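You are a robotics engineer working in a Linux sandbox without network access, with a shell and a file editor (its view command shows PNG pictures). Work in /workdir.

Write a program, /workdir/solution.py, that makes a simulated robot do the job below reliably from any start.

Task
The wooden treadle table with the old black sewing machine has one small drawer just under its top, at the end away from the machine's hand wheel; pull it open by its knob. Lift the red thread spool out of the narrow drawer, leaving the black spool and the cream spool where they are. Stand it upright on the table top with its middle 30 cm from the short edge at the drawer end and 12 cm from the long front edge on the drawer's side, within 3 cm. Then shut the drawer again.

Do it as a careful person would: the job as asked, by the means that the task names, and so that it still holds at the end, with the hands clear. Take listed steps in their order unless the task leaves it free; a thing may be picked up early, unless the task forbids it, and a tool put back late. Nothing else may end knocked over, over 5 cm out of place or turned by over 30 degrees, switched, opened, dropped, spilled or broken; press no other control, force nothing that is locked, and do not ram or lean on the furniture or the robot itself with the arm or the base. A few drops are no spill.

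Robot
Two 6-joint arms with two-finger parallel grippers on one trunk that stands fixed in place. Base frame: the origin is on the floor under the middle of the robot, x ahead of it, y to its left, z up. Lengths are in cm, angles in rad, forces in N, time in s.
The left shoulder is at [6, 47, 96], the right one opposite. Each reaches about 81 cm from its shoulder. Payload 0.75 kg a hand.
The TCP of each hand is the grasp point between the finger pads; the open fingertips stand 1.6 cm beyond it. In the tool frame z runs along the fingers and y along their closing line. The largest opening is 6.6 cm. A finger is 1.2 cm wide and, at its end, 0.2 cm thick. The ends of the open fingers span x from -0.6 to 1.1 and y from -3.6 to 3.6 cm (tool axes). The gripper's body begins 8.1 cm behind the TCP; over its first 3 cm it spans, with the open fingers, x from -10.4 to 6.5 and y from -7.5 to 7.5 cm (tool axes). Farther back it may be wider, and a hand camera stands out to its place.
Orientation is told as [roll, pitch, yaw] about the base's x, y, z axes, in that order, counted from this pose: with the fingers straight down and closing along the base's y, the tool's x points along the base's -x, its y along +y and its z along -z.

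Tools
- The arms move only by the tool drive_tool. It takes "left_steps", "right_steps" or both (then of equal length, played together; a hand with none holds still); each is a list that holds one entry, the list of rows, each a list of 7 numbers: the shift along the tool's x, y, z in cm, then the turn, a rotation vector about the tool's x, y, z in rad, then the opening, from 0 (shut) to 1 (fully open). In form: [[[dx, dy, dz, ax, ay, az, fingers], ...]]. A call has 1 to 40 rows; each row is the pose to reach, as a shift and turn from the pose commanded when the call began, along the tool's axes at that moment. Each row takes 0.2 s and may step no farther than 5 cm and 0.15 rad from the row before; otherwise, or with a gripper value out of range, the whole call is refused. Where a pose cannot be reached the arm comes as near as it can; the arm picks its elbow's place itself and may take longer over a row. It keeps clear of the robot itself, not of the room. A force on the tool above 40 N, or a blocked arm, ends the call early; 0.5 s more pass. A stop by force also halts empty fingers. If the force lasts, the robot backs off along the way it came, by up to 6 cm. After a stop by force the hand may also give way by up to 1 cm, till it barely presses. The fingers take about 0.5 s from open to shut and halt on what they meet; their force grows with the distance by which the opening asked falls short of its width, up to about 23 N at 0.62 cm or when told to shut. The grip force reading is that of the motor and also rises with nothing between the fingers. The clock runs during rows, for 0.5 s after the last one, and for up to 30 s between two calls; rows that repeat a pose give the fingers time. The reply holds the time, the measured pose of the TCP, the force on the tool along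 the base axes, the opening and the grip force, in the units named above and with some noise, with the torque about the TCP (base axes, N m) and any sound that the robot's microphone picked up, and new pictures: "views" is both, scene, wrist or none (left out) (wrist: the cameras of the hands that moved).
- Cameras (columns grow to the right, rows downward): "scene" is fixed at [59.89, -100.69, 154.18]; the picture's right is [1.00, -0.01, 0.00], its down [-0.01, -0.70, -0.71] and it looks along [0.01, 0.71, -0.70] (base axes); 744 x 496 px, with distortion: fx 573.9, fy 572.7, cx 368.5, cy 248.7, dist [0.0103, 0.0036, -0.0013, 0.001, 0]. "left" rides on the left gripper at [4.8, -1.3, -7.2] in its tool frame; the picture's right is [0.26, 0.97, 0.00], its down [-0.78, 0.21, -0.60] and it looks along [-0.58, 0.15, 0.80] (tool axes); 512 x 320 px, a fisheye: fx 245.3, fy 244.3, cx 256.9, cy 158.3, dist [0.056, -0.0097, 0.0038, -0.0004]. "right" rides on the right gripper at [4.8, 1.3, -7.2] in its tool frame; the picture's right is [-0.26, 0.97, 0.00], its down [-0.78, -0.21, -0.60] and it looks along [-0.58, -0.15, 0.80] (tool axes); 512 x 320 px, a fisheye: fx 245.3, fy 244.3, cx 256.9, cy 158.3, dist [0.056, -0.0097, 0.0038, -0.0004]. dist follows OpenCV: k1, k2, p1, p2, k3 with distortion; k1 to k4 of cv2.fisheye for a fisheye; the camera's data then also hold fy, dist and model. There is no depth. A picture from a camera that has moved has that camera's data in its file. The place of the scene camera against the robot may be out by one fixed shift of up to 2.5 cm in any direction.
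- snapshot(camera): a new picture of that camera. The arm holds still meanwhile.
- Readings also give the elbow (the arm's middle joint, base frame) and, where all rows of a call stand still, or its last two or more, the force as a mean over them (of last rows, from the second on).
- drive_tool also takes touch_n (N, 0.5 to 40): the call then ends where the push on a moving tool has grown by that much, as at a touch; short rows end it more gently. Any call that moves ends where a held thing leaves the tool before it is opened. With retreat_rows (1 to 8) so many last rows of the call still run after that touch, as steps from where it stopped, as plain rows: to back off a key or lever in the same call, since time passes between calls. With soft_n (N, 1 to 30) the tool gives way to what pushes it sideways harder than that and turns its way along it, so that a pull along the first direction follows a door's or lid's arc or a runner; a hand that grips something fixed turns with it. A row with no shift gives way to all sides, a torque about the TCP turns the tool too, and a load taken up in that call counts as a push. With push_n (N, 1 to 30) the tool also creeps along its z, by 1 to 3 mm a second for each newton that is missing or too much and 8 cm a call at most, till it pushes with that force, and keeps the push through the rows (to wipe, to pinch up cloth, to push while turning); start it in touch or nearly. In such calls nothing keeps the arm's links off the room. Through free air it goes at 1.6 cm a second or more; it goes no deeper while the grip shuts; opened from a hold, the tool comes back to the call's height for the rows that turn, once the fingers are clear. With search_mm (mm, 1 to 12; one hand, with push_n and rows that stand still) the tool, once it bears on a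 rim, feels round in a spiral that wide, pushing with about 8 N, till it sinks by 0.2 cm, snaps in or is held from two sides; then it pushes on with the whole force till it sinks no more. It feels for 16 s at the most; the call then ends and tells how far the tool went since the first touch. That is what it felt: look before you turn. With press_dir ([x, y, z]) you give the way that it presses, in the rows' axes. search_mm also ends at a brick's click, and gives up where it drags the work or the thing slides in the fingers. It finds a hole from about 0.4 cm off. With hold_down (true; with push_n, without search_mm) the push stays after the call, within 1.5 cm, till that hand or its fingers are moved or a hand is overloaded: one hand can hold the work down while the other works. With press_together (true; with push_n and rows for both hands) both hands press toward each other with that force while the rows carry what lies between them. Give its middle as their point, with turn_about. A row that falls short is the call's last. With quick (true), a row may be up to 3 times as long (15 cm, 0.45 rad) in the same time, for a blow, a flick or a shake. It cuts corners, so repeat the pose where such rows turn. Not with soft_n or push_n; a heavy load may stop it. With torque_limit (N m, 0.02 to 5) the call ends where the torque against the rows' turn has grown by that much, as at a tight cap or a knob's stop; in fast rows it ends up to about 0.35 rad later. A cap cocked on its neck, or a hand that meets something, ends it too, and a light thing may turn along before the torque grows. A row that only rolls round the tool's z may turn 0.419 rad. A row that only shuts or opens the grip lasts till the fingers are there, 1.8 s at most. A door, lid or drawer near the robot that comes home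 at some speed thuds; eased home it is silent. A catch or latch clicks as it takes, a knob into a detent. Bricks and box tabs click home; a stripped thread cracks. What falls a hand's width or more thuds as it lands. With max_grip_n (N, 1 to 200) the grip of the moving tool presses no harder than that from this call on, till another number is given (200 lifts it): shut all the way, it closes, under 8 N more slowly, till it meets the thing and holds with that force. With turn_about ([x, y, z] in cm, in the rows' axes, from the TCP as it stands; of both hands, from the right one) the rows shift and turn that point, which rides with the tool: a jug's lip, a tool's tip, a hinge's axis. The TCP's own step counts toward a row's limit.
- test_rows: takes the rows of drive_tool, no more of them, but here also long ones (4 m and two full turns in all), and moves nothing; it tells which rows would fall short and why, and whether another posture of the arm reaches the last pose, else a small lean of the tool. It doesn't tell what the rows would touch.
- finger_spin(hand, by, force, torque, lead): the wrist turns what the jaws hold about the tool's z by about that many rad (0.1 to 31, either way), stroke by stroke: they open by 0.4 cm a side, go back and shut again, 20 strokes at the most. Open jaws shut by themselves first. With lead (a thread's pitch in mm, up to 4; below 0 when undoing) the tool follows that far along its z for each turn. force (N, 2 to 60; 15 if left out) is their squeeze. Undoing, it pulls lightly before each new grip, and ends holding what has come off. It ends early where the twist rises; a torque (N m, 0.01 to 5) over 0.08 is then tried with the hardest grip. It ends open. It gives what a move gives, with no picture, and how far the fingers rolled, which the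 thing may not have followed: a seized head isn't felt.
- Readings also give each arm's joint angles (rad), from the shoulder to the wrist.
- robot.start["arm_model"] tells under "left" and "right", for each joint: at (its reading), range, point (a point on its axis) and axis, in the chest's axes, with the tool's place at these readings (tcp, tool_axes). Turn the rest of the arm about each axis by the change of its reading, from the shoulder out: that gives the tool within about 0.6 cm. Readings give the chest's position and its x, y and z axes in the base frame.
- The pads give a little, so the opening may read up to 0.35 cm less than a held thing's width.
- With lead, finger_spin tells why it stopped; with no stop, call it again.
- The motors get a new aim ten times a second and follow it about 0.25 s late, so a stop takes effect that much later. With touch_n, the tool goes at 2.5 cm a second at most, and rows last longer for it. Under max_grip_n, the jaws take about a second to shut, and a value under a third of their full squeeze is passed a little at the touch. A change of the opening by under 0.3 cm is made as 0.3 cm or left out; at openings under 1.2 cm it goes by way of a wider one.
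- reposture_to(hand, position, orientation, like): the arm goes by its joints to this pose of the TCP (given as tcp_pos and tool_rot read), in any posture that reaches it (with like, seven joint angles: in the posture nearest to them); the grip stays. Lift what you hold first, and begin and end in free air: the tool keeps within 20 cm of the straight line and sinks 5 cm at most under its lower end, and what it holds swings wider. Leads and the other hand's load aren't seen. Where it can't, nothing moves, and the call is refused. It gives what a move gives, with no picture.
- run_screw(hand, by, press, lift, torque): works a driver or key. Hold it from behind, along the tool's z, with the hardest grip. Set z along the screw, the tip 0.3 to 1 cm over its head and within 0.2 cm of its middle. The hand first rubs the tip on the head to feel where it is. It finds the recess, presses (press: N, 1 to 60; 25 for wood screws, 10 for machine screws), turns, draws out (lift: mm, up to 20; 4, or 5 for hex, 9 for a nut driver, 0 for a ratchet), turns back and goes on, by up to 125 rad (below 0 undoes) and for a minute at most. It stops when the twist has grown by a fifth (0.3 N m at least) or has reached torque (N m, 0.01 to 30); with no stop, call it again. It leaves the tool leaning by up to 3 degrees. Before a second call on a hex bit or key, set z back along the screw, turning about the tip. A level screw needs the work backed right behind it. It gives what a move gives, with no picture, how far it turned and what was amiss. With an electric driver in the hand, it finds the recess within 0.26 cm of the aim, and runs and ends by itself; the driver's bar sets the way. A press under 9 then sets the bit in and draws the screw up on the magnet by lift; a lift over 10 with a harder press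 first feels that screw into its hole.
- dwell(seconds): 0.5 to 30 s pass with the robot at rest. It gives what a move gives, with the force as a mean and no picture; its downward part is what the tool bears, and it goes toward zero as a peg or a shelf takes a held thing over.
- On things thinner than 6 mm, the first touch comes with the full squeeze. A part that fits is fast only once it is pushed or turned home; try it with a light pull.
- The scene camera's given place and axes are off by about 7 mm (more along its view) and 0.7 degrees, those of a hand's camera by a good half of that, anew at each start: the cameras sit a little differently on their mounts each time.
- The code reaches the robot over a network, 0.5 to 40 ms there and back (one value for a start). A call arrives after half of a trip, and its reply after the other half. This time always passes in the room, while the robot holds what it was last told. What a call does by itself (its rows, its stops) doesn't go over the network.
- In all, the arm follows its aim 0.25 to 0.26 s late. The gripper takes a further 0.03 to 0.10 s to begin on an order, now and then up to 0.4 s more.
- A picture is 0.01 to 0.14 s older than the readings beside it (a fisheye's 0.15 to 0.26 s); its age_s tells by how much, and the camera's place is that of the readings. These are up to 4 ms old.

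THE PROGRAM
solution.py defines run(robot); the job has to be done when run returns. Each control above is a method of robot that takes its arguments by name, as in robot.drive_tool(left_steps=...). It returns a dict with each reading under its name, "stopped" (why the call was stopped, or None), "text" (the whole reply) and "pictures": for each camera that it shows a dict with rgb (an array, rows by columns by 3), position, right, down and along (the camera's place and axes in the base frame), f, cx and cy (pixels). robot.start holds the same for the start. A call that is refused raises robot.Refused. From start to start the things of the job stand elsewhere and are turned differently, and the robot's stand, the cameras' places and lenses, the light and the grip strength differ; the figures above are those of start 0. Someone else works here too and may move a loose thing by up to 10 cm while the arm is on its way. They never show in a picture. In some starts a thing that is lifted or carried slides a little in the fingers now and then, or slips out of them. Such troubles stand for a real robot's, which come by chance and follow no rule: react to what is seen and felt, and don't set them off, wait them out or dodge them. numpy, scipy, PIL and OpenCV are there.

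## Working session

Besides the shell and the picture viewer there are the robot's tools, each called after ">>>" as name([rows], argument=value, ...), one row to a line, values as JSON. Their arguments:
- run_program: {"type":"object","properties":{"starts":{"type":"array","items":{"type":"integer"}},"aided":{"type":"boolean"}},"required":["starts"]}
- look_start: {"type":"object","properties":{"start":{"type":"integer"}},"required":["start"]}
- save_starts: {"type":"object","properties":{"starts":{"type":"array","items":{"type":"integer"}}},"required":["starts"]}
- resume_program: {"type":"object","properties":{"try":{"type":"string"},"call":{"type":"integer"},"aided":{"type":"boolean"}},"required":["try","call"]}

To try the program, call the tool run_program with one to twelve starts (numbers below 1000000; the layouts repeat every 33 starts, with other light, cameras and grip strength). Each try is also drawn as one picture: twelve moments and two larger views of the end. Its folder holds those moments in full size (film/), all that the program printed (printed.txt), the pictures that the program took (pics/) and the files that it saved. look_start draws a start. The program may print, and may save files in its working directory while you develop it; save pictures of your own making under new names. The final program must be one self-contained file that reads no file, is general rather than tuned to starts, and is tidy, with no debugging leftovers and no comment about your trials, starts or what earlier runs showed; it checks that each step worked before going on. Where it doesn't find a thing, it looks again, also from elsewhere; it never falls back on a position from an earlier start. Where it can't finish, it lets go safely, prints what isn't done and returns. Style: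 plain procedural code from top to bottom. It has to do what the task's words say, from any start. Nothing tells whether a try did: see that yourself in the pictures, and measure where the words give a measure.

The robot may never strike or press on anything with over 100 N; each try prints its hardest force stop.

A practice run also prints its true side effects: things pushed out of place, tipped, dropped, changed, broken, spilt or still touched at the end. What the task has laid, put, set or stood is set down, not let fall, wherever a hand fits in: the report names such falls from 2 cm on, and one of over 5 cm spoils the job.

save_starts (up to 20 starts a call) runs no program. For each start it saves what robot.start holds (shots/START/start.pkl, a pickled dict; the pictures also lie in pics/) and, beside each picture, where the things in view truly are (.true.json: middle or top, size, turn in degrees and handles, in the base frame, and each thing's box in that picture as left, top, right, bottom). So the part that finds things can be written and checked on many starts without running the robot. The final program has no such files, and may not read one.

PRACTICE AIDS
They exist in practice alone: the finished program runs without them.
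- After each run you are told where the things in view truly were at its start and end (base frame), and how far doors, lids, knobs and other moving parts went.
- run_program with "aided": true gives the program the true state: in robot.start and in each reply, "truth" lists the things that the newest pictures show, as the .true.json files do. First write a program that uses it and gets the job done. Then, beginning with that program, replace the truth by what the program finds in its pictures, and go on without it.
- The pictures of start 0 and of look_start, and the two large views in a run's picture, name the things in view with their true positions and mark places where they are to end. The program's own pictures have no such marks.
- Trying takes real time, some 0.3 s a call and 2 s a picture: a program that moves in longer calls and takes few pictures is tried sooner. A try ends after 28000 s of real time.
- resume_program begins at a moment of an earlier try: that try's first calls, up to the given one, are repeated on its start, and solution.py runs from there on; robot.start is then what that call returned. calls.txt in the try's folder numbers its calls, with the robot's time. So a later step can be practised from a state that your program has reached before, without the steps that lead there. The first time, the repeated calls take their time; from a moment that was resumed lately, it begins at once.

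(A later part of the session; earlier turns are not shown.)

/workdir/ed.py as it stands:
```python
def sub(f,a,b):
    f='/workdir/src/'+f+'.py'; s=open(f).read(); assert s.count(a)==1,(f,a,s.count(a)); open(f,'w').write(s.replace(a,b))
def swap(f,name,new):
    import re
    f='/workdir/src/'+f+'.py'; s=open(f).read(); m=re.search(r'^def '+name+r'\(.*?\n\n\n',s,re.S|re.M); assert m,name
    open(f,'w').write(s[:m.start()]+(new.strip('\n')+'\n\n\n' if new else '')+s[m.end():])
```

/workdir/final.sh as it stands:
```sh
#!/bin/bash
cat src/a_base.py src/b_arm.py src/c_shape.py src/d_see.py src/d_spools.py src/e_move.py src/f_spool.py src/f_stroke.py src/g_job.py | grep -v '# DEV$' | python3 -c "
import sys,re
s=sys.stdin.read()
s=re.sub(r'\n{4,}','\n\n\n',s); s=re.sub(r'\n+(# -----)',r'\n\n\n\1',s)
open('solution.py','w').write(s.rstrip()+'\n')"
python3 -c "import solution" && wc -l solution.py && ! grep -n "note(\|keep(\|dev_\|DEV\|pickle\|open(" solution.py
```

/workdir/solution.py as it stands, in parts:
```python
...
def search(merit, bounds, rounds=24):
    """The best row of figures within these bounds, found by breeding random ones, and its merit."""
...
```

```bash
cd /workdir && sed -n '/^def is_red/,/^def gather_views/p' solution.py
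```

```text
def is_red(fit):
    return fit[1] + fit[2] > 20 and fit[2] > 4


# ---------------------------------------------------------------- knowing where the hands are

# What the looks estimate: the table's place and heading, the drawer's pull, and each arm's joint offsets.
PULL, OFFSETS = 4, {'left': slice(5, 11), 'right': slice(11, 17)}
FIRST_DOUBT = np.array([2.5, 2.5, 0.3, 0.012, 0.1] + [0.02, 0.018, 0.025, 0.04, 0.035, 0.035] * 2)


def new_arm(robot, name):
    arm = {'name': name, 'lag': USUAL_LAG.copy(), 'opening': FULL_OPENING, 'held': None, 'rest': np.zeros(6), 'misses': 0}
    pic = robot.start['pictures'][name]
    take_readings(arm, robot.start)
    arm['mount'] = arm['given mount'] = chain(inverse(arm['read']), camera_pose(pic))
    arm['first view'] = new_view(pic)
    arm['brightest'] = arm['first view']['channels']
    cover_fingers(arm['first view'], arm['mount'], FULL_OPENING)
    anchor(robot, arm, robot.start)
    return arm


def table_pose(state):
    return state[:3], turn(state[3] * UP)


def modelled_pose(state, name, joints):
    table, (position, axes) = table_pose(state), forward(name, joints + state[OFFSETS[name]])
    return (position - table[0]) @ table[1], table[1].T @ axes


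def pose_at(world, arm, joints):
    """Where the tool truly is in the table's frame at these readings; 'rest' is what the model leaves over."""
    return nudge(modelled_pose(world['state'], arm['name'], joints), arm['rest'])


def tool_pose(world, arm):
    return pose_at(world, arm, arm['joints'])


def readings_for(world, arm, poses):
    """The joint readings at which the tool has these stacked poses."""
    table, (positions, axes) = table_pose(world['state']), nudge(poses, -arm['rest'])
    joints, spare = joints_for(arm['name'], (carry(table, positions), table[1] @ axes))
    joints[:, 2] += 0.05 * np.minimum(spare - 0.3, 0)
    return joints - world['state'][OFFSETS[arm['name']]]


def set_pull(world, pulled, doubt):
    world['pulled'] = world['state'][PULL] = float(np.clip(pulled, 0, DRAWER_TRAVEL))
    world['covariance'][PULL, :] = world['covariance'][:, PULL] = 0
    world['covariance'][PULL, PULL] = doubt**2


def look(robot, world, arm):
    """Fit a picture from the hand to the furniture, and learn from it where things are.

    Returns the view, with the camera's pose and whether the picture fitted.
    """
    name, state = arm['name'], world['state']
    view = new_view(robot.snapshot(camera=name)['pictures'][name])
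    if arm['width'] > FULL_OPENING - 0.03:
        # The fingers are dark, so their outline is clearest in the brightest of all such pictures.
        arm['brightest'] = np.maximum(arm['brightest'], view['channels'])
        arm['mount'] = fit_mount(dict(view, channels=arm['brightest']), arm['given mount'])
    cover_fingers(view, arm['mount'], arm['width'])

    def eye_at(guess):
        return chain(modelled_pose(guess, name, arm['joints']), arm['mount'])

    eye, covariance = eye_at(state), world['covariance']
    covariance[OFFSETS[name], OFFSETS[name]] += 0.002**2 * np.eye(6)
    slopes = np.array([np.r_[difference(eye_at(state + 1e-4 * e), eye) / 1e-4, e[PULL]] for e in np.eye(len(state))]).T
    expected = np.diag(np.square([0.2] * 3 + [0.008] * 3 + [1e-3]))
    expected += slopes @ covariance @ slopes.T
    sure = expected[0, 0] < 1
    x, share, spread = fit_view(world, view, eye, expected, 12 if sure else 50)
    view['fits'], view['eye'] = share > (0.33 if sure else 0.5), chain(tool_pose(world, arm), arm['mount'])
    if not view['fits']:
        return view
    gain = covariance @ slopes.T @ np.linalg.inv(expected)
    state += gain @ x
    covariance -= gain @ (expected - spread) @ gain.T
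    world['pulled'] = state[PULL]
    view['eye'] = nudge(eye, x)
    arm['rest'] = difference(chain(view['eye'], inverse(arm['mount'])), modelled_pose(state, name, arm['joints']))
    return view


# ---------------------------------------------------------------- moving about the table

ATTITUDES = np.array([attitude(heading, pitch, roll) for heading in range(-90, 91, 15)
                      for pitch in range(-30, 61, 10) for roll in range(-45, 46, 15)])


def shifted(pose, shift):
    return pose[0] + shift, pose[1]


def raised(pose, height):
    return shifted(pose, max(height - pose[0][2], 0) * UP)


def placing(point, axes, target):
    """The tool pose with these axes that has this point of the tool at the target."""
    return np.asarray(target, float) - (axes @ np.asarray(point, float)[..., None])[..., 0], axes


def stack(poses):
    return np.array([pose[0] for pose in poses]), np.array([pose[1] for pose in poses])


def way_through(start, stops, step=3.0):
    poses = []
    for stop in stops:
        poses += between(poses[-1] if poses else start, stop, step)
    return stack(poses)


def go(robot, world, arm, stops, step=3.0, learn=3.0):
    """Move the tool along straight lines through these poses."""
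    return follow(robot, arm, readings_for(world, arm, way_through(tool_pose(world, arm), stops, step)), learn)


def settle(robot, world, arm, pose, within=0.15, tries=3, learn=3.0):
    for _ in range(tries):
        if np.linalg.norm(difference(pose, tool_pose(world, arm)) * [1, 1, 1, 8, 8, 8]) < within:
            break
        if go(robot, world, arm, [pose], 1.0, learn):
            break


def feel_toward(robot, world, arm, stops, step, give=0.42):
    """Go through these poses in steps, and stop where the hand falls behind. Returns whether it got there.

    The first step is through free air, so a hand that falls behind there is only held by its joints' friction.
    """
    start = tool_pose(world, arm)
    positions, axes = way_through(start, stops, step)
    for index, way in enumerate(unit(np.diff(positions, axis=0, prepend=start[0][None]))):
        pose = positions[index], axes[index]
        stopped = go(robot, world, arm, [pose], 0.35, 0.3 if index else 3.0)
        if index == 0 and not stopped:
            settle(robot, world, arm, pose, give, 2)
        miss = pose[0] - tool_pose(world, arm)[0]
        if stopped or miss @ way > give or np.linalg.norm(miss) > 2 * give:
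            return False
    return True


def set_fingers(robot, arm, opening):
    arm['opening'] = opening
    send(robot, arm, [arm['command']] * 3)


def relax(robot, arm):
    """Stop pressing: command the pose that the tool has."""
    arm['lead'] = arm['lag'].mean(0)
    send(robot, arm, between(arm['command'], forward(arm['name'], arm['joints'] + arm['lead']), 1.0))


def arm_room(world, arm, joints):
    """For each row of readings, the room to the platform and the joints' slack."""
    true = joints + world['state'][OFFSETS[arm['name']]]
    return np.minimum(platform_gap(arm['name'], joints), platform_gap(arm['name'], true)), joint_slack(joints)


def arm_ease(world, arm, poses):
    """One when the arm has just enough room at each of these stacked poses, more when it has more."""
    platform, slack = arm_room(world, arm, readings_for(world, arm, poses))
    return np.minimum(platform / 1.5, slack / 1.2)


def open_room(world, arm, poses):
    """The room round the empty hand, which is to keep out of the drawer."""
    points = spread_out(poses, hand_points(arm['name'], FULL_OPENING))
    return np.minimum(room_gap(world, points, lid=True), spools_gap(points, [world['red']] if world['red'] else []))


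def joint_path(corners, pace=1.0):
    counts = 2 + (abs(np.diff(corners, axis=0)) / [0.05, 0.05, 0.07, 0.11, 0.1, 0.12] / pace).max(1).astype(int)
    return np.vstack([corners[0], *[np.linspace(a, b, n)[1:] for a, b, n in zip(corners, corners[1:], counts)]])


def plan_travel(world, arm, goal):
    """The corners of the joints' path to the goal; two of them are varied till it keeps clear of everything."""
    here, rng = tool_pose(world, arm), np.random.default_rng(0)
    ends = np.array([arm['joints'], readings_for(world, arm, stack([goal]))[0]])

    def rated(places):
        path = joint_path(np.insert(ends, 1, places, axis=0))
        poses = pose_at(world, arm, path)
        gone = np.r_[0, np.cumsum(np.linalg.norm(np.diff(poses[0], axis=0), axis=1))]
        lack = 0.0
        for wanted, room in zip((2.5, 3.0, 1.0), (open_room(world, arm, poses), *arm_room(world, arm, path))):
            growing = np.minimum(room[0] + 0.03 * wanted * gone, room[-1] + 0.03 * wanted * (gone[-1] - gone))
            lack += np.square(np.maximum(np.minimum(growing - 0.15, wanted) - room, 0)).sum()
        return lack + 0.001 * len(path), lack, places

    guesses = [[shifted(raised(pose, height), -back * pose[1][:, 2]) for pose in (here, goal)]
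               for height in (-20, 1, 5, 10, 18) for back in (0, 4)]
    best = min((rated(readings_for(world, arm, stack(guess))) for guess in guesses), key=lambda way: way[0])
    for _ in range(500 if best[1] > 0.03 else 0):
        change = rng.normal(size=(2, 6)) * [0.1, 0.1, 0.12, 0.3, 0.2, 0.3] * rng.uniform(0, 1, (2, 1))**2 * 2
        best = min(best, rated(best[2] + change), key=lambda way: way[0])
    return np.insert(ends, 1, best[2], axis=0)


def travel(robot, world, arm, goal):
    for pace in (1.0, 0.5, 0.3, 0.3, 0.3):
        stopped = follow(robot, arm, joint_path(plan_travel(world, arm, goal), pace))
        if not stopped:
            return
    raise Unfinished('the arm was stopped on its way: ' + stopped)


def park(robot, arm, outward=40):
    name, (position, axes) = arm['name'], arm['read']
    above = np.r_[position[:2], max(position[2], TABLE_HEIGHT + 16)], axes
    rise = joints_for(name, way_through(arm['read'], [above]))[0]
    parked = joints_for(name, (np.array([32, outward if name == 'left' else -outward, 106.0]), DOWNWARD))[0]
    count = 2 + int(abs(parked - rise[-1]).max() / 0.09)
    follow(robot, arm, np.vstack([rise, np.linspace(rise[-1], parked, count)]))


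def look_from(robot, world, arm, eye, sights):
    """Bring the hand's camera to the place eye, turned so that it sees most of these points, and look."""
    poses, view = (eye - ATTITUDES @ arm['mount'][0], ATTITUDES), arm['first view']
    uv = pixels(view, arm['mount'], (np.asarray(sights) - poses[0][:, None]) @ ATTITUDES)
    seen = (clear_in(view, uv) * (2 + in_picture(view, uv, 35)) / 3).mean(1)
    ease = np.minimum(open_room(world, arm, poses) / 1.5, arm_ease(world, arm, poses))
    swing = abs(readings_for(world, arm, poses) - arm['joints']).max(1)
    best = np.argmax(seen + 2 * np.minimum(ease - 1, 0) + 0.1 * np.minimum(ease, 2) - 0.05 * swing)
    if ease[best] < 0.3:
        return None
    arm['opening'] = FULL_OPENING
    travel(robot, world, arm, (poses[0][best], ATTITUDES[best]))
    view = look(robot, world, arm)
    return view if view['fits'] else None


def take_bearings(robot, world, arm):
    """Look at the table's corner from well above, from two sides."""
    sights = [(0, 3, 0), (0, -12, 0), (0, -28, 0), (15, 0, 0), (30, 0, 0), (-6, -11, -7), KNOB - [world['pulled'], 0, 0]]
    fits = 0
    for eye in ((-15, -15, 23), (-13, -8, 18), (-18, -22, 26), (-18, -4, 26)):
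        fits += look_from(robot, world, arm, eye, sights) is not None
        if fits == 2:
            return
    if not fits:
        raise Unfinished("the table was not found in the hand's pictures")


def use_arm(robot, world, name):
    """Make this the working arm, with the other one out of its way."""
    arms = world['arms']
    if world['working'] != name:
        park(robot, arms['left' if name == 'right' else 'right'])
        world['working'] = name
        take_bearings(robot, world, arms[name])
    return arms[name]


def locate_table(robot, world):
    """Find the table in the scene picture; while too little of it shows, move the arms and look again."""
    def fitted(pic):
        eye = chain(inverse(find_table(pic)), camera_pose(pic))
        doubt = np.array([3, 3, 1.5, 0.012, 0.012, 0.025, 0.01])
        x, share, _ = fit_view(world, new_view(pic), eye, np.diag(doubt**2), 30)
        return share, chain(camera_pose(pic), inverse(nudge(eye, x)))

    fits = [fitted(robot.start['pictures']['scene'])]
    for outward in (40, 22):
        if fits[-1][0] < 0.55:
            for arm in world['arms'].values():
                park(robot, arm, outward)
            fits.append(fitted(robot.snapshot(camera='scene')['pictures']['scene']))
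    share, (origin, axes) = max(fits, key=lambda fit: fit[0])
    if share < 0.3:
        raise Unfinished('the table was not found')
    world['state'][:4] = *origin[:2], TABLE_HEIGHT, turn_of(axes)[2]


def approach(robot, world, arm, stand):
    """Go to this pose and look, till the hand is about where it is meant to be."""
    travel(robot, world, arm, stand)
    for _ in range(3):
        view = look(robot, world, arm)
        if not view['fits'] or np.linalg.norm(stand[0] - tool_pose(world, arm)[0]) < 0.9:
            break
        settle(robot, world, arm, stand, tries=1)
    return view


# ---------------------------------------------------------------- the drawer

KNOB_GRIP = np.array([0.3, 0.0, 0.5])


def knob_pose(axes, pulled):
    return placing(KNOB_GRIP, axes, KNOB - [pulled, 0, 0])


def knob_stand(axes, pulled):
    """Where the hand comes to the knob from. Near the robot there is no room in front of the drawer."""
    back = axes[:, 2] * [np.interp(pulled, (14, 20), (1, 0.2)), 1, 1]
    return shifted(knob_pose(axes, pulled), -5.5 * unit(back))


def plan_slide(world, target, names):
    """The hand and attitude that take the knob farthest toward the target, and how far."""
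    stations, best = np.linspace(world['pulled'], target, 10), (-np.inf,)
    for name in names:
        points = hand_points(name, 4.6)
        for pitch in range(15, 51, 5):
            for roll in range(-72, 73, 9):
                axes = attitude(0, pitch, roll)
                poses = stack([place(axes, pulled) for place in (knob_pose, knob_stand) for pulled in stations])
                hand = spread_out(poses, points)
                ease = np.minimum(box_gap(hand, TOP).min(1) / 1.2, arm_ease(world, world['arms'][name], poses))
                ease = np.minimum(ease, box_gap(hand[0], PANEL - [stations[0], 0, 0]).min() / 0.5)
                ease = np.minimum(np.minimum.accumulate(ease[:10]), np.minimum(ease[10:], ease[10]))
                merit = np.arange(10) / 9 + 3 * np.minimum(ease - 1, 0) + 0.15 * np.minimum(ease, 2)
                merit += 0.2 * (name == world['working']) - 0.001 * abs(roll) + 0.3 * (stations == target)
                far = 2 + np.argmax(merit[2:])
                if merit[far] > best[0]:
                    best = merit[far], name, axes, stations[far]
    return best[1:]


def draw_knob(robot, world, arm, far, to_stop):
    """Slide the drawer by its held knob; the last bit goes in small steps, till it is there or meets its stop."""
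    held, start = tool_pose(world, arm), world['pulled']
    way, length = np.sign(far - start), abs(far - start)
    aim, done, resting = 0.0, [-1.0, 0.0], False
    while done[-1] < length + (0.3 if to_stop else -0.3) and not resting:
        near = length - done[-1] < 1.8
        aim += 0.8 if aim == 0 else 0.3 if near else length - done[-1] - 1.2
        stopped = go(robot, world, arm, [shifted(held, [-way * aim, 0, 0])], 0.3 if near or aim < 1 else 0.8, 0)
        done.append(way * (held[0] - tool_pose(world, arm)[0])[0])
        halted = done[-1] - done[-3] < 0.25 or (done[-1] - done[-2] < 0.15 and done[-1] > length - 0.15)
        resting = stopped or (halted and (done[-1] > 0.7 or aim > 1.8)) or arm['width'] < KNOB_RADIUS
    if arm['width'] < KNOB_RADIUS:
        set_pull(world, start + way * done[-1] / 2, 1 + done[-1] / 3)
    elif to_stop and resting and done[-1] > length - 1.2:
        set_pull(world, far, 0.1)
    else:
        set_pull(world, start + way * done[-1], 0.4)
    relax(robot, arm)


def slide_drawer(robot, world, target):
    """One go at the knob toward the target."""
    name = plan_slide(world, target, HANDS)[0]
    arm = use_arm(robot, world, name)
    _, axes, far = plan_slide(world, target, [name])
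    arm['opening'] = FULL_OPENING
    if not approach(robot, world, arm, knob_stand(axes, world['pulled']))['fits']:
        take_bearings(robot, world, arm)
        return
    arm['opening'] = 4.6
    grip = knob_pose(axes, world['pulled'])
    go(robot, world, arm, [shifted(grip, 0.25 * (knob_stand(axes, world['pulled'])[0] - grip[0]))], 1.0)
    settle(robot, world, arm, grip, 0.25)
    set_fingers(robot, arm, 0.0)
    if abs(arm['width'] - 2 * KNOB_RADIUS) < 0.7:
        draw_knob(robot, world, arm, far, far == target)
    set_fingers(robot, arm, 4.6)
    go(robot, world, arm, [knob_stand(axes, world['pulled'])], 1.5)
    set_fingers(robot, arm, FULL_OPENING)
    look(robot, world, arm)


# ---------------------------------------------------------------- looking for the red spool

def gather_views(robot, world, arm, vantages):
```

```bash
cd /workdir && python3 - <<'EOF'
import ast,collections
src=open('solution.py').read(); t=ast.parse(src)
loads=collections.Counter(n.id for n in ast.walk(t) if isinstance(n,ast.Name) and isinstance(n.ctx,ast.Load))
top=[]
for n in t.body:
    if isinstance(n,(ast.FunctionDef,ast.ClassDef)): top.append(n.name)
    elif isinstance(n,ast.Assign):
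        for x in ast.walk(n.targets[0]):
            if isinstance(x,ast.Name): top.append(x.id)
    elif isinstance(n,(ast.Import,ast.ImportFrom)):
        top+= [a.asname or a.name for a in n.names]
print('unused top', [x for x in top if not loads[x]])
print('dups',[k for k,v in collections.Counter(top).items() if v>1])
for f in ast.walk(t):
    if isinstance(f,ast.FunctionDef):
        st={n.id for n in ast.walk(f) if isinstance(n,ast.Name) and isinstance(n.ctx,ast.Store)}|{a.arg for a in f.args.args}
        ld={n.id for n in ast.walk(f) if isinstance(n,ast.Name) and isinstance(n.ctx,ast.Load)}
        u=st-ld-{'_'}
        if u: print(f.name,u)
print('long lines',[(i+1,len(l)) for i,l in enumerate(src.split('\n')) if len(l)>130])
import re
print([l for l in src.split('\n') if re.search(r'#.*(start \d|run \d|layout|trial|earlier)',l)])
EOF
md5sum solution.py
```

```text
unused top ['run']
dups []
long lines [(1174, 131)]
[]
84b80759acc4dd72f7338a3aa7e952a7  solution.py
```

```bash
cd /workdir && sed -n 1174p solution.py && cat > /tmp/e.py <<'EOF'
from ed import sub
sub('f_spool', """    return all(any(np.linalg.norm(place - first) < 5 for place in world['places']) for first in world.get('first places', []))
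""", """    return all(any(np.linalg.norm(place - first) < 5 for place in world['places'])
               for first in world.get('first places', []))
""")
EOF
PYTHONPATH=. python3 /tmp/e.py; awk 'length>126{print FILENAME": "FNR": "length}' solution.py
```

```text
        change = rng.uniform(0.3, 1, (60, 1)) * (rows[c] - rows[d]) + rng.normal(size=parents.shape) * (high - low) * 0.07 * 0.9**i
solution.py: 1104: 129
solution.py: 1174: 131
```

```bash
cd /workdir && cat > /tmp/e.py <<'EOF'
from ed import sub
sub('f_spool', """        change = rng.uniform(0.3, 1, (60, 1)) * (rows[c] - rows[d]) + rng.normal(size=parents.shape) * (high - low) * 0.07 * 0.9**i
""", """        change = rng.uniform(0.3, 1, (60, 1)) * (rows[c] - rows[d])
        change += rng.normal(size=parents.shape) * (high - low) * 0.07 * 0.9**i
""")
EOF
PYTHONPATH=. python3 /tmp/e.py; ./final.sh; awk 'length>126{print FILENAME": "FNR": "length}' solution.py; md5sum solution.py; cp solution.py /tmp/final_v1.py
```

```text
1688 solution.py
solution.py: 1104: 129
4256c11ce70390f74abeb3919f3e65e7  solution.py
```

>>> run_program(starts=[600,601,602,603,604,605,606,607,608,609,610,611])

```text
start 600: the program ran to its end; ended at 533 s after 254 calls; force stops 0; side effects: none; picture: runs/070_start600/film.png
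truly, at the start (base frame, cm): treadle table drawer middle [59.1, 10.8, 68.4], slid to 0.0 (shut 0.0, open 22.5); treadle table top top [75.5, -11.5, 76.0], turned -70.0 degrees
truly, at the end (base frame, cm): treadle table drawer middle [59.1, 10.8, 68.4], slid to 0.0 (shut 0.0, open 22.5); thread spool middle [63.5, -7.5, 78.5], turned 53.0 degrees; treadle table top top [75.5, -11.5, 76.0], turned -70.0 degrees
truly, parts that move: treadle table drawer slides from 0 (shut) to 225 (open) mm: 0 at the start, 0 to 225 on the way, 0 at the end; old sewing machine hand wheel turns from 0 (shut) to 360 (open) degrees: -0 at the start, -0 to -0 on the way, -0 at the end
The red spool stands at its place and the drawer is shut.

start 601: the program ran to its end; ended at 152 s after 98 calls; force stops 3, the hardest at 40 N; side effects: old spool was dragged, not carried; picture: runs/070_start601/film.png
truly, at the start (base frame, cm): treadle table drawer middle [59.1, 10.9, 68.4], slid to 0.0 (shut 0.0, open 22.5); treadle table top top [75.5, -11.5, 76.0], turned -70.0 degrees
truly, at the end (base frame, cm): treadle table drawer middle [38.0, 3.2, 68.4], slid to 22.5 (shut 0.0, open 22.5); thread spool middle [34.8, 1.2, 69.2], turned -25.0 degrees; treadle table top top [75.5, -11.5, 76.0], turned -70.0 degrees
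truly, parts that move: treadle table drawer slides from 0 (shut) to 225 (open) mm: 0 at the start, 0 to 225 on the way, 225 at the end
Stopped because the drawer did not go all the way. Not done: open the drawer; stand the red spool at its place; shut the drawer.

start 602: the program ran to its end; ended at 379 s after 169 calls; force stops 0; side effects: none; picture: runs/070_start602/film.png
truly, at the start (base frame, cm): treadle table drawer middle [60.1, -2.3, 68.4], slid to 0.0 (shut 0.0, open 22.5); treadle table top top [55.9, -29.7, 76.0], turned -115.0 degrees; old sewing machine hand wheel middle [56.9, -54.6, 89.2], turned to -0.0 degrees (shut 0.0, open 360.0)
truly, at the end (base frame, cm): treadle table drawer middle [60.1, -2.3, 68.4], slid to -0.0 (shut 0.0, open 22.5); thread spool middle [49.9, -18.5, 78.5], turned -104.0 degrees; treadle table top top [55.9, -29.7, 76.0], turned -115.0 degrees; old sewing machine hand wheel middle [56.9, -54.6, 89.2], turned to -0.0 degrees (shut 0.0, open 360.0)
truly, parts that move: treadle table drawer slides from 0 (shut) to 225 (open) mm: 0 at the start, 0 to 225 on the way, -0 at the end; old sewing machine hand wheel turns from 0 (shut) to 360 (open) degrees: -0 at the start, -0 to -0 on the way, -0 at the end
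The red spool stands at its place and the drawer is shut.

start 603: the program ran to its end; ended at 295 s after 141 calls; force stops 0; side effects: none; picture: runs/070_start603/film.png
truly, at the start (base frame, cm): treadle table drawer middle [60.1, -2.3, 68.4], slid to 0.0 (shut 0.0, open 22.5); treadle table top top [55.9, -29.7, 76.0], turned -115.0 degrees
truly, at the end (base frame, cm): treadle table drawer middle [60.1, -2.3, 68.4], slid to -0.0 (shut 0.0, open 22.5); thread spool middle [50.6, -18.3, 78.5], turned -157.0 degrees; treadle table top top [55.9, -29.7, 76.0], turned -115.0 degrees; old sewing machine hand wheel middle [56.9, -54.6, 89.2], turned to -0.0 degrees (shut 0.0, open 360.0)
truly, parts that move: treadle table drawer slides from 0 (shut) to 225 (open) mm: 0 at the start, 0 to 225 on the way, -0 at the end; old sewing machine hand wheel turns from 0 (shut) to 360 (open) degrees: -0 at the start, -0 to -0 on the way, -0 at the end
The red spool stands at its place and the drawer is shut.

start 604: the program ran to its end; ended at 254 s after 127 calls; force stops 1, the hardest at 40 N; side effects: none; picture: runs/070_start604/film.png
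truly, at the start (base frame, cm): treadle table drawer middle [59.1, 5.8, 68.4], slid to 0.0 (shut 0.0, open 22.5); treadle table top top [75.5, -16.5, 76.0], turned -70.0 degrees
truly, at the end (base frame, cm): treadle table drawer middle [59.1, 5.8, 68.4], slid to 0.0 (shut 0.0, open 22.5); thread spool middle [63.6, -12.5, 78.5], turned -86.0 degrees; treadle table top top [75.5, -16.5, 76.0], turned -70.0 degrees
truly, parts that move: treadle table drawer slides from 0 (shut) to 225 (open) mm: 0 at the start, 0 to 225 on the way, 0 at the end; old sewing machine hand wheel turns from 0 (shut) to 360 (open) degrees: -0 at the start, -0 to -0 on the way, -0 at the end
The red spool stands at its place and the drawer is shut.

start 605: the program ran to its end; ended at 377 s after 184 calls; force stops 0; side effects: none; picture: runs/070_start605/film.png
truly, at the start (base frame, cm): treadle table drawer middle [60.1, -9.4, 68.4], slid to 0.0 (shut 0.0, open 22.5); treadle table top top [55.9, -36.8, 76.0], turned -115.0 degrees
truly, at the end (base frame, cm): treadle table drawer middle [60.1, -9.4, 68.4], slid to -0.0 (shut 0.0, open 22.5); thread spool middle [50.8, -25.4, 78.5], turned -115.0 degrees; treadle table top top [55.9, -36.8, 76.0], turned -115.0 degrees; old sewing machine hand wheel middle [56.9, -61.7, 89.2], turned to -0.0 degrees (shut 0.0, open 360.0)
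truly, parts that move: treadle table drawer slides from 0 (shut) to 225 (open) mm: 0 at the start, 0 to 225 on the way, -0 at the end; old sewing machine hand wheel turns from 0 (shut) to 360 (open) degrees: -0 at the start, -0 to -0 on the way, -0 at the end
The red spool stands at its place and the drawer is shut.

start 606: the program ran to its end; ended at 861 s after 357 calls; force stops 8, the hardest at 51 N; side effects: none; picture: runs/070_start606/film.png
truly, at the start (base frame, cm): treadle table drawer middle [59.1, 5.9, 68.4], slid to 0.0 (shut 0.0, open 22.5); treadle table top top [75.5, -16.5, 76.0], turned -70.0 degrees
truly, at the end (base frame, cm): treadle table drawer middle [59.1, 5.9, 68.4], slid to -0.0 (shut 0.0, open 22.5); thread spool middle [63.9, -11.7, 78.5], turned 43.0 degrees; treadle table top top [75.5, -16.5, 76.0], turned -70.0 degrees
truly, parts that move: treadle table drawer slides from 0 (shut) to 225 (open) mm: 0 at the start, 0 to 225 on the way, -0 at the end; old sewing machine hand wheel turns from 0 (shut) to 360 (open) degrees: -0 at the start, -0 to -0 on the way, -0 at the end
The red spool stands at its place and the drawer is shut.

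start 607: the program ran to its end; ended at 428 s after 188 calls; force stops 0; side effects: none; picture: runs/070_start607/film.png
truly, at the start (base frame, cm): treadle table drawer middle [59.1, 5.8, 68.4], slid to 0.0 (shut 0.0, open 22.5); treadle table top top [75.5, -16.5, 76.0], turned -70.0 degrees
truly, at the end (base frame, cm): treadle table drawer middle [59.1, 5.8, 68.4], slid to 0.0 (shut 0.0, open 22.5); thread spool middle [63.6, -12.2, 78.5], turned -113.0 degrees; treadle table top top [75.5, -16.5, 76.0], turned -70.0 degrees
truly, parts that move: treadle table drawer slides from 0 (shut) to 225 (open) mm: 0 at the start, 0 to 225 on the way, 0 at the end; old sewing machine hand wheel turns from 0 (shut) to 360 (open) degrees: -0 at the start, -0 to -0 on the way, -0 at the end
The red spool stands at its place and the drawer is shut.

start 608: the program ran to its end; ended at 387 s after 170 calls; force stops 1, the hardest at 40 N; side effects: none; picture: runs/070_start608/film.png
truly, at the start (base frame, cm): treadle table drawer middle [60.1, -2.3, 68.4], slid to 0.0 (shut 0.0, open 22.5); treadle table top top [55.9, -29.7, 76.0], turned -115.0 degrees; old sewing machine hand wheel middle [56.9, -54.6, 89.2], turned to -0.0 degrees (shut 0.0, open 360.0)
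truly, at the end (base frame, cm): treadle table drawer middle [60.1, -2.3, 68.4], slid to 0.0 (shut 0.0, open 22.5); thread spool middle [51.0, -18.0, 78.5], turned 177.0 degrees; treadle table top top [55.9, -29.7, 76.0], turned -115.0 degrees; old sewing machine hand wheel middle [56.9, -54.6, 89.2], turned to -0.0 degrees (shut 0.0, open 360.0)
truly, parts that move: treadle table drawer slides from 0 (shut) to 225 (open) mm: 0 at the start, 0 to 225 on the way, 0 at the end; old sewing machine hand wheel turns from 0 (shut) to 360 (open) degrees: -0 at the start, -0 to -0 on the way, -0 at the end
The red spool stands at its place and the drawer is shut.

start 609: the program ran to its end; ended at 288 s after 148 calls; force stops 0; side effects: none; picture: runs/070_start609/film.png
truly, at the start (base frame, cm): treadle table drawer middle [60.1, -9.4, 68.4], slid to 0.0 (shut 0.0, open 22.5); treadle table top top [55.9, -36.8, 76.0], turned -115.0 degrees; old sewing machine hand wheel middle [56.9, -61.7, 89.2], turned to -0.0 degrees (shut 0.0, open 360.0)
truly, at the end (base frame, cm): treadle table drawer middle [60.1, -9.4, 68.4], slid to -0.0 (shut 0.0, open 22.5); thread spool middle [50.5, -25.7, 78.5], turned -117.0 degrees; treadle table top top [55.9, -36.8, 76.0], turned -115.0 degrees; old sewing machine hand wheel middle [56.9, -61.7, 89.2], turned to -0.0 degrees (shut 0.0, open 360.0)
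truly, parts that move: treadle table drawer slides from 0 (shut) to 225 (open) mm: 0 at the start, 0 to 225 on the way, -0 at the end; old sewing machine hand wheel turns from 0 (shut) to 360 (open) degrees: -0 at the start, -0 to -0 on the way, -0 at the end
The red spool stands at its place and the drawer is shut.

start 610: the program ran to its end; ended at 419 s after 127 calls; force stops 1, the hardest at 40 N; side effects: none; picture: runs/070_start610/film.png
truly, at the start (base frame, cm): treadle table drawer middle [59.1, 5.9, 68.4], slid to 0.0 (shut 0.0, open 22.5); treadle table top top [75.5, -16.5, 76.0], turned -70.0 degrees
truly, at the end (base frame, cm): treadle table drawer middle [38.0, -1.8, 68.4], slid to 22.5 (shut 0.0, open 22.5); thread spool middle [49.4, 4.7, 69.2], turned -117.0 degrees; treadle table top top [75.5, -16.5, 76.0], turned -70.0 degrees
truly, parts that move: treadle table drawer slides from 0 (shut) to 225 (open) mm: 0 at the start, 0 to 225 on the way, 225 at the end
Stopped because there is no room to take the red spool. Not done: stand the red spool at its place; shut the drawer.

start 611: the program ran to its end; ended at 732 s after 320 calls; force stops 0; side effects: none; picture: runs/070_start611/film.png
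truly, at the start (base frame, cm): treadle table drawer middle [59.1, 10.8, 68.4], slid to 0.0 (shut 0.0, open 22.5); treadle table top top [75.5, -11.5, 76.0], turned -70.0 degrees
truly, at the end (base frame, cm): treadle table drawer middle [59.1, 10.8, 68.4], slid to -0.0 (shut 0.0, open 22.5); thread spool middle [63.5, -7.4, 78.5], turned 81.0 degrees; treadle table top top [75.5, -11.5, 76.0], turned -70.0 degrees
truly, parts that move: treadle table drawer slides from 0 (shut) to 225 (open) mm: 0 at the start, 0 to 225 on the way, -0 at the end; old sewing machine hand wheel turns from 0 (shut) to 360 (open) degrees: -0 at the start, -0 to -0 on the way, -0 at the end
The red spool stands at its place and the drawer is shut.
```

```bash
cd /workdir && cat runs/070_start601/calls.txt | cut -c1-170; ls runs/070_start601/pics
```

```text
1 0.8 s reposture_to
2 1.5 s reposture_to
3 5.4 s drive_tool
4 9.4 s drive_tool
5 9.4 s snapshot
6 12.8 s drive_tool
7 12.8 s snapshot
8 17.9 s drive_tool
9 17.9 s snapshot
10 19.1 s drive_tool
11 19.1 s snapshot
12 20.9 s drive_tool
13 22.0 s drive_tool
14 23.3 s drive_tool
15 24.6 s drive_tool
16 26.4 s drive_tool
17 27.7 s drive_tool
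18 29.2 s drive_tool
19 30.7 s drive_tool
20 32.2 s drive_tool
21 33.1 s drive_tool
22 35.2 s drive_tool
23 36.8 s drive_tool
24 38.9 s drive_tool
25 38.9 s snapshot
26 42.3 s drive_tool
27 42.3 s snapshot
28 43.9 s drive_tool
29 45.0 s drive_tool
30 46.3 s drive_tool
31 47.5 s drive_tool
32 48.4 s drive_tool
33 50.5 s drive_tool
34 52.1 s drive_tool
35 54.2 s drive_tool
36 54.2 s snapshot
37 56.5 s drive_tool
38 56.5 s snapshot
39 57.5 s drive_tool
40 57.5 s snapshot
41 59.4 s drive_tool
42 60.5 s drive_tool
43 61.8 s drive_tool
44 62.9 s drive_tool
45 63.7 s drive_tool
46 65.4 s drive_tool
47 66.9 s drive_tool
48 69.1 s drive_tool
49 69.1 s snapshot
50 71.5 s drive_tool
51 71.6 s snapshot
52 73.4 s drive_tool
53 74.5 s drive_tool
54 75.8 s drive_tool
55 77.5 s drive_tool
56 78.2 s drive_tool
57 80.4 s drive_tool
58 81.9 s drive_tool
59 84.0 s drive_tool
60 84.0 s snapshot
61 86.5 s drive_tool
62 86.5 s snapshot
63 88.4 s drive_tool
64 89.5 s drive_tool
65 90.8 s drive_tool
66 92.1 s drive_tool
67 96.2 s drive_tool
68 98.0 s drive_tool
69 99.8 s drive_tool
70 101.0 s drive_tool
71 102.3 s drive_tool
72 103.8 s drive_tool
73 105.9 s drive_tool
74 105.9 s snapshot
75 111.8 s drive_tool
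76 116.0 s drive_tool
77 116.0 s snapshot
78 119.8 s drive_tool
79 119.8 s snapshot
80 126.1 s drive_tool
81 126.2 s snapshot
82 128.0 s drive_tool
83 129.1 s drive_tool
84 130.4 s drive_tool
85 131.7 s drive_tool
86 133.4 s drive_tool
87 134.7 s drive_tool
88 135.8 s drive_tool
89 136.9 s drive_tool
90 138.1 s drive_tool
91 139.2 s drive_tool
92 139.9 s drive_tool
93 141.2 s drive_tool
94 142.7 s drive_tool
95 144.0 s drive_tool
96 144.0 s snapshot
97 145.2 s drive_tool
98 151.8 s drive_tool
000_left.json
000_left.png
000_right.json
000_right.png
000_scene.json
000_scene.png
006_left.json
006_left.png
009_left.json
009_left.png
012_left.json
012_left.png
014_left.json
014_left.png
031_left.json
031_left.png
034_left.json
034_left.png
045_left.json
045_left.png
047_left.json
047_left.png
049_left.json
049_left.png
060_left.json
060_left.png
063_left.json
063_left.png
074_left.json
074_left.png
076_left.json
076_left.png
091_left.json
091_left.png
095_right.json
095_right.png
098_right.json
098_right.png
101_right.json
101_right.png
118_right.json
118_right.png
```

View /workdir/runs/070_start601/film.png

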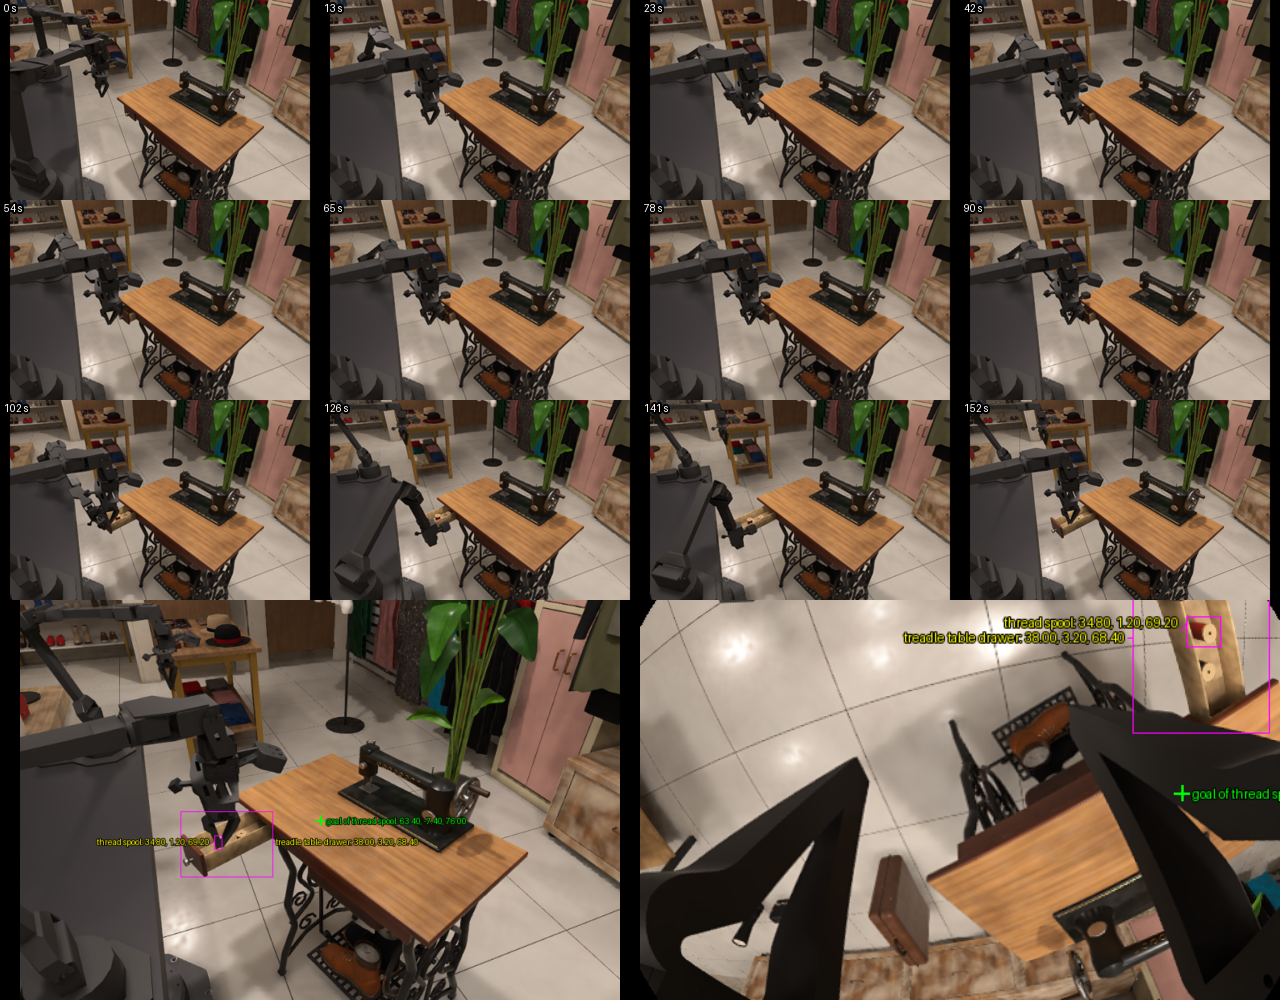

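View /workdir/runs/070_start610/film.png

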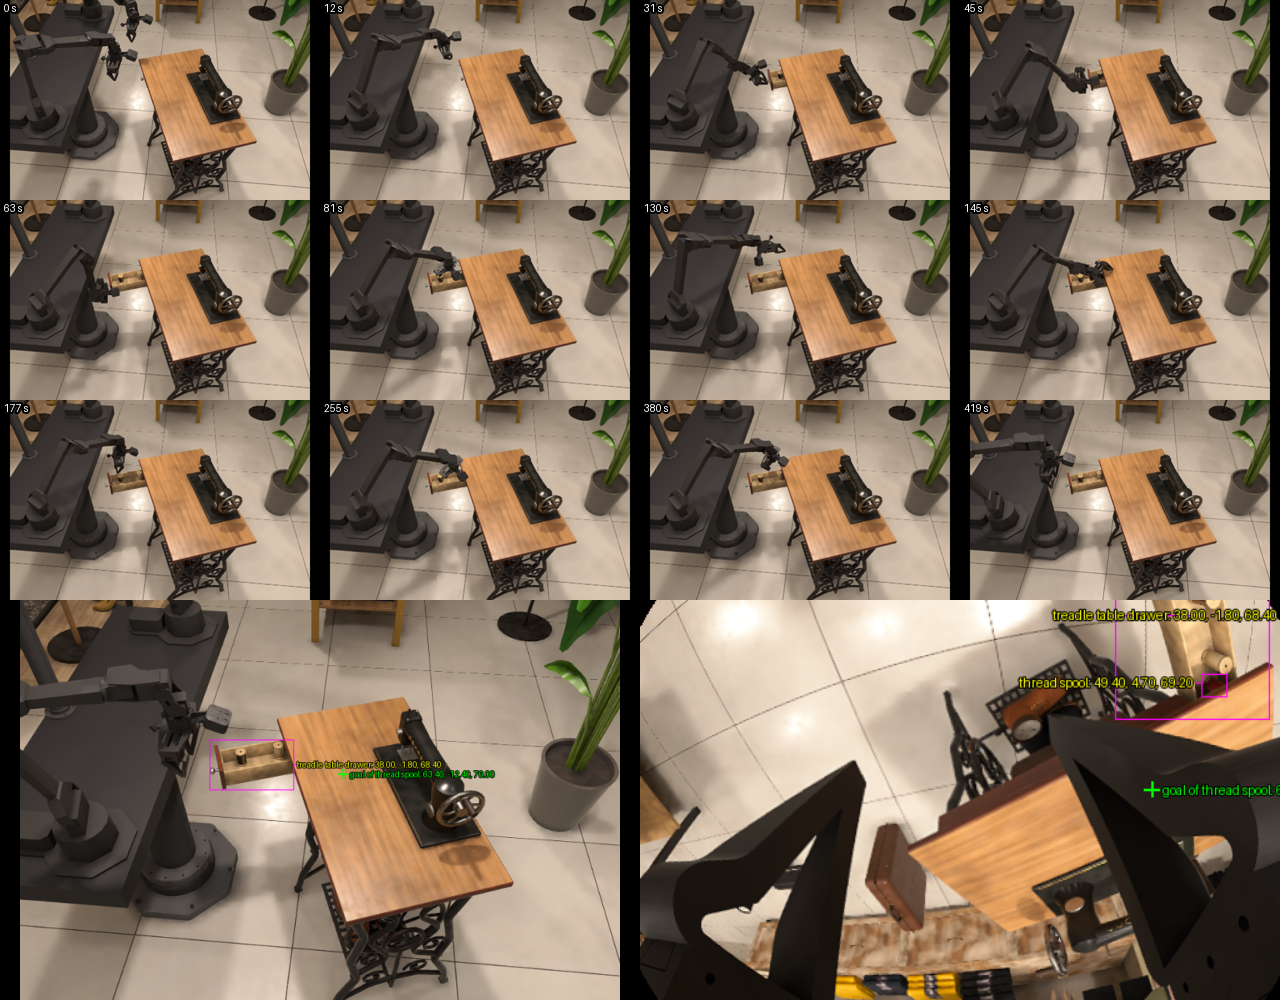

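```bash
cd /workdir && ./full.sh && cat src/z_dev.py && grep -n "DEV" src/b_arm.py src/e_move.py | cut -c1-220; cat rs.sh; cat stops.py | head -30
```

```text
import pickle as _pk
class _Rec:
    def __init__(s, robot): s._r=robot; s.start=robot.start; s.Refused=robot.Refused; s.log=[('start',{},robot.start)]
    def __getattr__(s,n):
        def f(*a,**k):
            r=getattr(s._r,n)(*a,**k); s.log.append((n,k,r)); _S['last']=r; _S['n']=len(s.log)-1
            if r.get('truth'): _S['truth']=r['truth']
            return r
        return f
_S={'n':0,'notes':[],'data':[]}
def note(*a): _S['notes'].append(f"[{_S['n']}] "+' '.join(str(np.round(x,2).tolist()) if isinstance(x,(np.ndarray,float,np.floating)) else str(x) for x in a))
def keep(**k): _S['data'].append(dict(k,n=_S['n']))
_run=run
def run(robot):
    rec=_Rec(robot); _S['truth']=robot.start.get('truth')
    try: _run(rec)
    except BaseException:
        import traceback; note(traceback.format_exc()); raise
    finally:
        _pk.dump((rec.log,_S['data']),open('log.pkl','wb')); open('notes.txt','w').write('\n'.join(_S['notes'])+'\n')
def dev_truth(robot, world, arm, label):
    if 'truth' not in robot.start: return
    for t in robot.start['truth']:
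        if t['name'] == 'treadle table top' and 'T' not in world:
            Rt = turn(np.radians(t['yaw'] + 90) * UP); world['T'] = np.array(t['top']) + Rt @ [-21.75, 37.96, 0], Rt
    if arm is None or 'T' not in world: return
    r = robot.snapshot(camera=arm['name']); o, Rt = world['T']
    found = [np.r_[(np.array(t['centre']) - o) @ Rt, t['tilt'], t['yaw']] for t in r['truth'] if 'spool' in t['name']]
    found.sort(key=lambda f: np.linalg.norm(f[:3] - tool_pose(world, arm)[0]))
    note('TRUE', label, *found[:1], 'tip', carry(tool_pose(world, arm), FINGERTIP), *(['low', carry(tool_pose(world, arm), lower_tip(tool_pose(world, arm)[1][None])[0])] if 'lower_tip' in globals() else []))
    return found
def dev_mark(world):
    _S.setdefault('marks', {})[_S['n']] = _pk.dumps(world); _pk.dump(_S['marks'], open('marks.pkl', 'wb')); note('mark')
def dev_resume(run, n):
    w = {'caution': 0.0, 'dead ends': 0, **_pk.loads(_pk.load(open('/workdir/runs/' + run + '/marks.pkl', 'rb'))[n])}
    for a in w['arms'].values(): a.setdefault('misses', 0)
    return w
src/b_arm.py:48:    arm['force'] = np.array(reply[name + '_ft_force'], float)  # DEV
src/b_arm.py:86:        note('SHORT', short)  # DEV
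src/e_move.py:75:    note('look', name, 'x', x * [1, 1, 1, 57, 57, 57, 1], 'share', share, 'sd', np.sqrt(np.diag(spread))[:3], 'pulled', world['pulled'] + x[6], 'chi', x @ np.linalg.solve(expected, x))  # DEV
src/e_move.py:76:    keep(kind='look', hand=name, eye=nudge(eye, x), mount=arm['mount'], share=share, pulled=world['pulled'] + x[6], read=arm['read'], joints=arm['joints'], spread=spread, width=arm['width'], others=list(
src/e_move.py:145:        note('  feel', pose[0], -miss, arm['force'], (stopped or '')[:40])  # DEV
src/e_move.py:206:    note('path', arm['name'], goal[0], 'lack', best[1])  # DEV
src/e_move.py:213:        if stopped: note('TRAVEL STOPPED', stopped)  # DEV
src/e_move.py:236:    note('vantage', np.array(eye, float), 'seen', seen[best], 'ease', ease[best], 'swing', swing[best], 'z', ATTITUDES[best][:, 2])  # DEV
src/e_move.py:273:        note('table', share)  # DEV
src/e_move.py:332:    note('slide plan', best[1], best[3])  # DEV
src/e_move.py:346:        note('  slid', aim, done[-1], arm['width'], arm['force'], (stopped or '')[:60])  # DEV
src/e_move.py:371:    note('at knob', difference(tool_pose(world, arm), grip))  # DEV
src/e_move.py:373:    note('knob', arm['width'], difference(tool_pose(world, arm), grip))  # DEV
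#!/bin/bash
echo "CASE=('$1',$2); ARGS=${3:-4}; FRESH=${4:-0}" > case.py; ./mk.sh src/f_spool.py src/f_stroke.py src/g_job.py ${5:-e9.py} case.py
import glob,os,sys,numpy as np
from lagv import series
np.set_printoptions(linewidth=200,suppress=True)
for d in sorted(glob.glob('runs/0[23][0-9]_start*')):
    run=os.path.basename(d)
    if int(run[:3])<int(sys.argv[1]) or not os.path.exists(d+'/log.pkl'): continue
    try: s=series(run)
    except Exception as e: print(run,'err'); continue
    if len(s)<60: continue
    sh=np.array([(x[4][1],x[5][1]) for x in s if not x[6] and abs(x[4][1])>0.02 and x[3][1]>0.6])
    lo,hi=np.percentile(sh[:,1],[15,85])*1000
    print(run,'lag %.0f %.0f'%(lo,hi),'maxF %.0f'%max(np.linalg.norm(x[7]) for x in s if not x[6]),'minElbow %.2f'%min(x[3][2] for x in s),[(x[0],x[2],round(x[3][2],2)) for x in s if x[6] and 'force' in x[8]])
```

>>> run_program(starts=[601,610,606])

```text
start 601: the program ran to its end; ended at 321 s after 174 calls; force stops 0; side effects: none; picture: runs/071_start601/film.png
truly, at the start (base frame, cm): treadle table drawer middle [59.1, 10.9, 68.4], slid to 0.0 (shut 0.0, open 22.5); treadle table top top [75.5, -11.5, 76.0], turned -70.0 degrees
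truly, at the end (base frame, cm): treadle table drawer middle [59.1, 10.9, 68.4], slid to -0.0 (shut 0.0, open 22.5); thread spool middle [63.5, -7.5, 78.5], turned -89.0 degrees; treadle table top top [75.5, -11.5, 76.0], turned -70.0 degrees
truly, parts that move: treadle table drawer slides from 0 (shut) to 225 (open) mm: 0 at the start, 0 to 225 on the way, -0 at the end; old sewing machine hand wheel turns from 0 (shut) to 360 (open) degrees: -0 at the start, -0 to -0 on the way, -0 at the end
The red spool stands at its place and the drawer is shut.

start 610: the program ran to its end; ended at 975 s after 372 calls; force stops 5, the hardest at 40 N; side effects: none; picture: runs/071_start610/film.png
truly, at the start (base frame, cm): treadle table drawer middle [59.1, 5.9, 68.4], slid to 0.0 (shut 0.0, open 22.5); treadle table top top [75.5, -16.5, 76.0], turned -70.0 degrees
truly, at the end (base frame, cm): treadle table drawer middle [59.1, 5.8, 68.4], slid to 0.01 (shut 0.0, open 22.5); thread spool middle [63.4, -12.3, 78.5], turned 99.0 degrees; treadle table top top [75.5, -16.5, 76.0], turned -70.0 degrees
truly, parts that move: treadle table drawer slides from 0 (shut) to 225 (open) mm: 0 at the start, 0 to 225 on the way, 0.1 at the end; old sewing machine hand wheel turns from 0 (shut) to 360 (open) degrees: -0 at the start, -0 to -0 on the way, -0 at the end
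The red spool stands at its place and the drawer is shut.

start 606: the program ran to its end; ended at 748 s after 322 calls; force stops 5, the hardest at 45 N; side effects: none; picture: runs/071_start606/film.png
truly, at the start (base frame, cm): treadle table drawer middle [59.1, 5.9, 68.4], slid to 0.0 (shut 0.0, open 22.5); treadle table top top [75.5, -16.5, 76.0], turned -70.0 degrees
truly, at the end (base frame, cm): treadle table drawer middle [59.1, 5.8, 68.4], slid to 0.06 (shut 0.0, open 22.5); thread spool middle [63.8, -12.2, 78.5], turned 119.0 degrees; treadle table top top [75.5, -16.5, 76.0], turned -70.0 degrees
truly, parts that move: treadle table drawer slides from 0 (shut) to 225 (open) mm: 0 at the start, 0 to 225 on the way, 0.6 at the end; old sewing machine hand wheel turns from 0 (shut) to 360 (open) degrees: -0 at the start, -0 to -0 on the way, -0 at the end
The red spool stands at its place and the drawer is shut.
```

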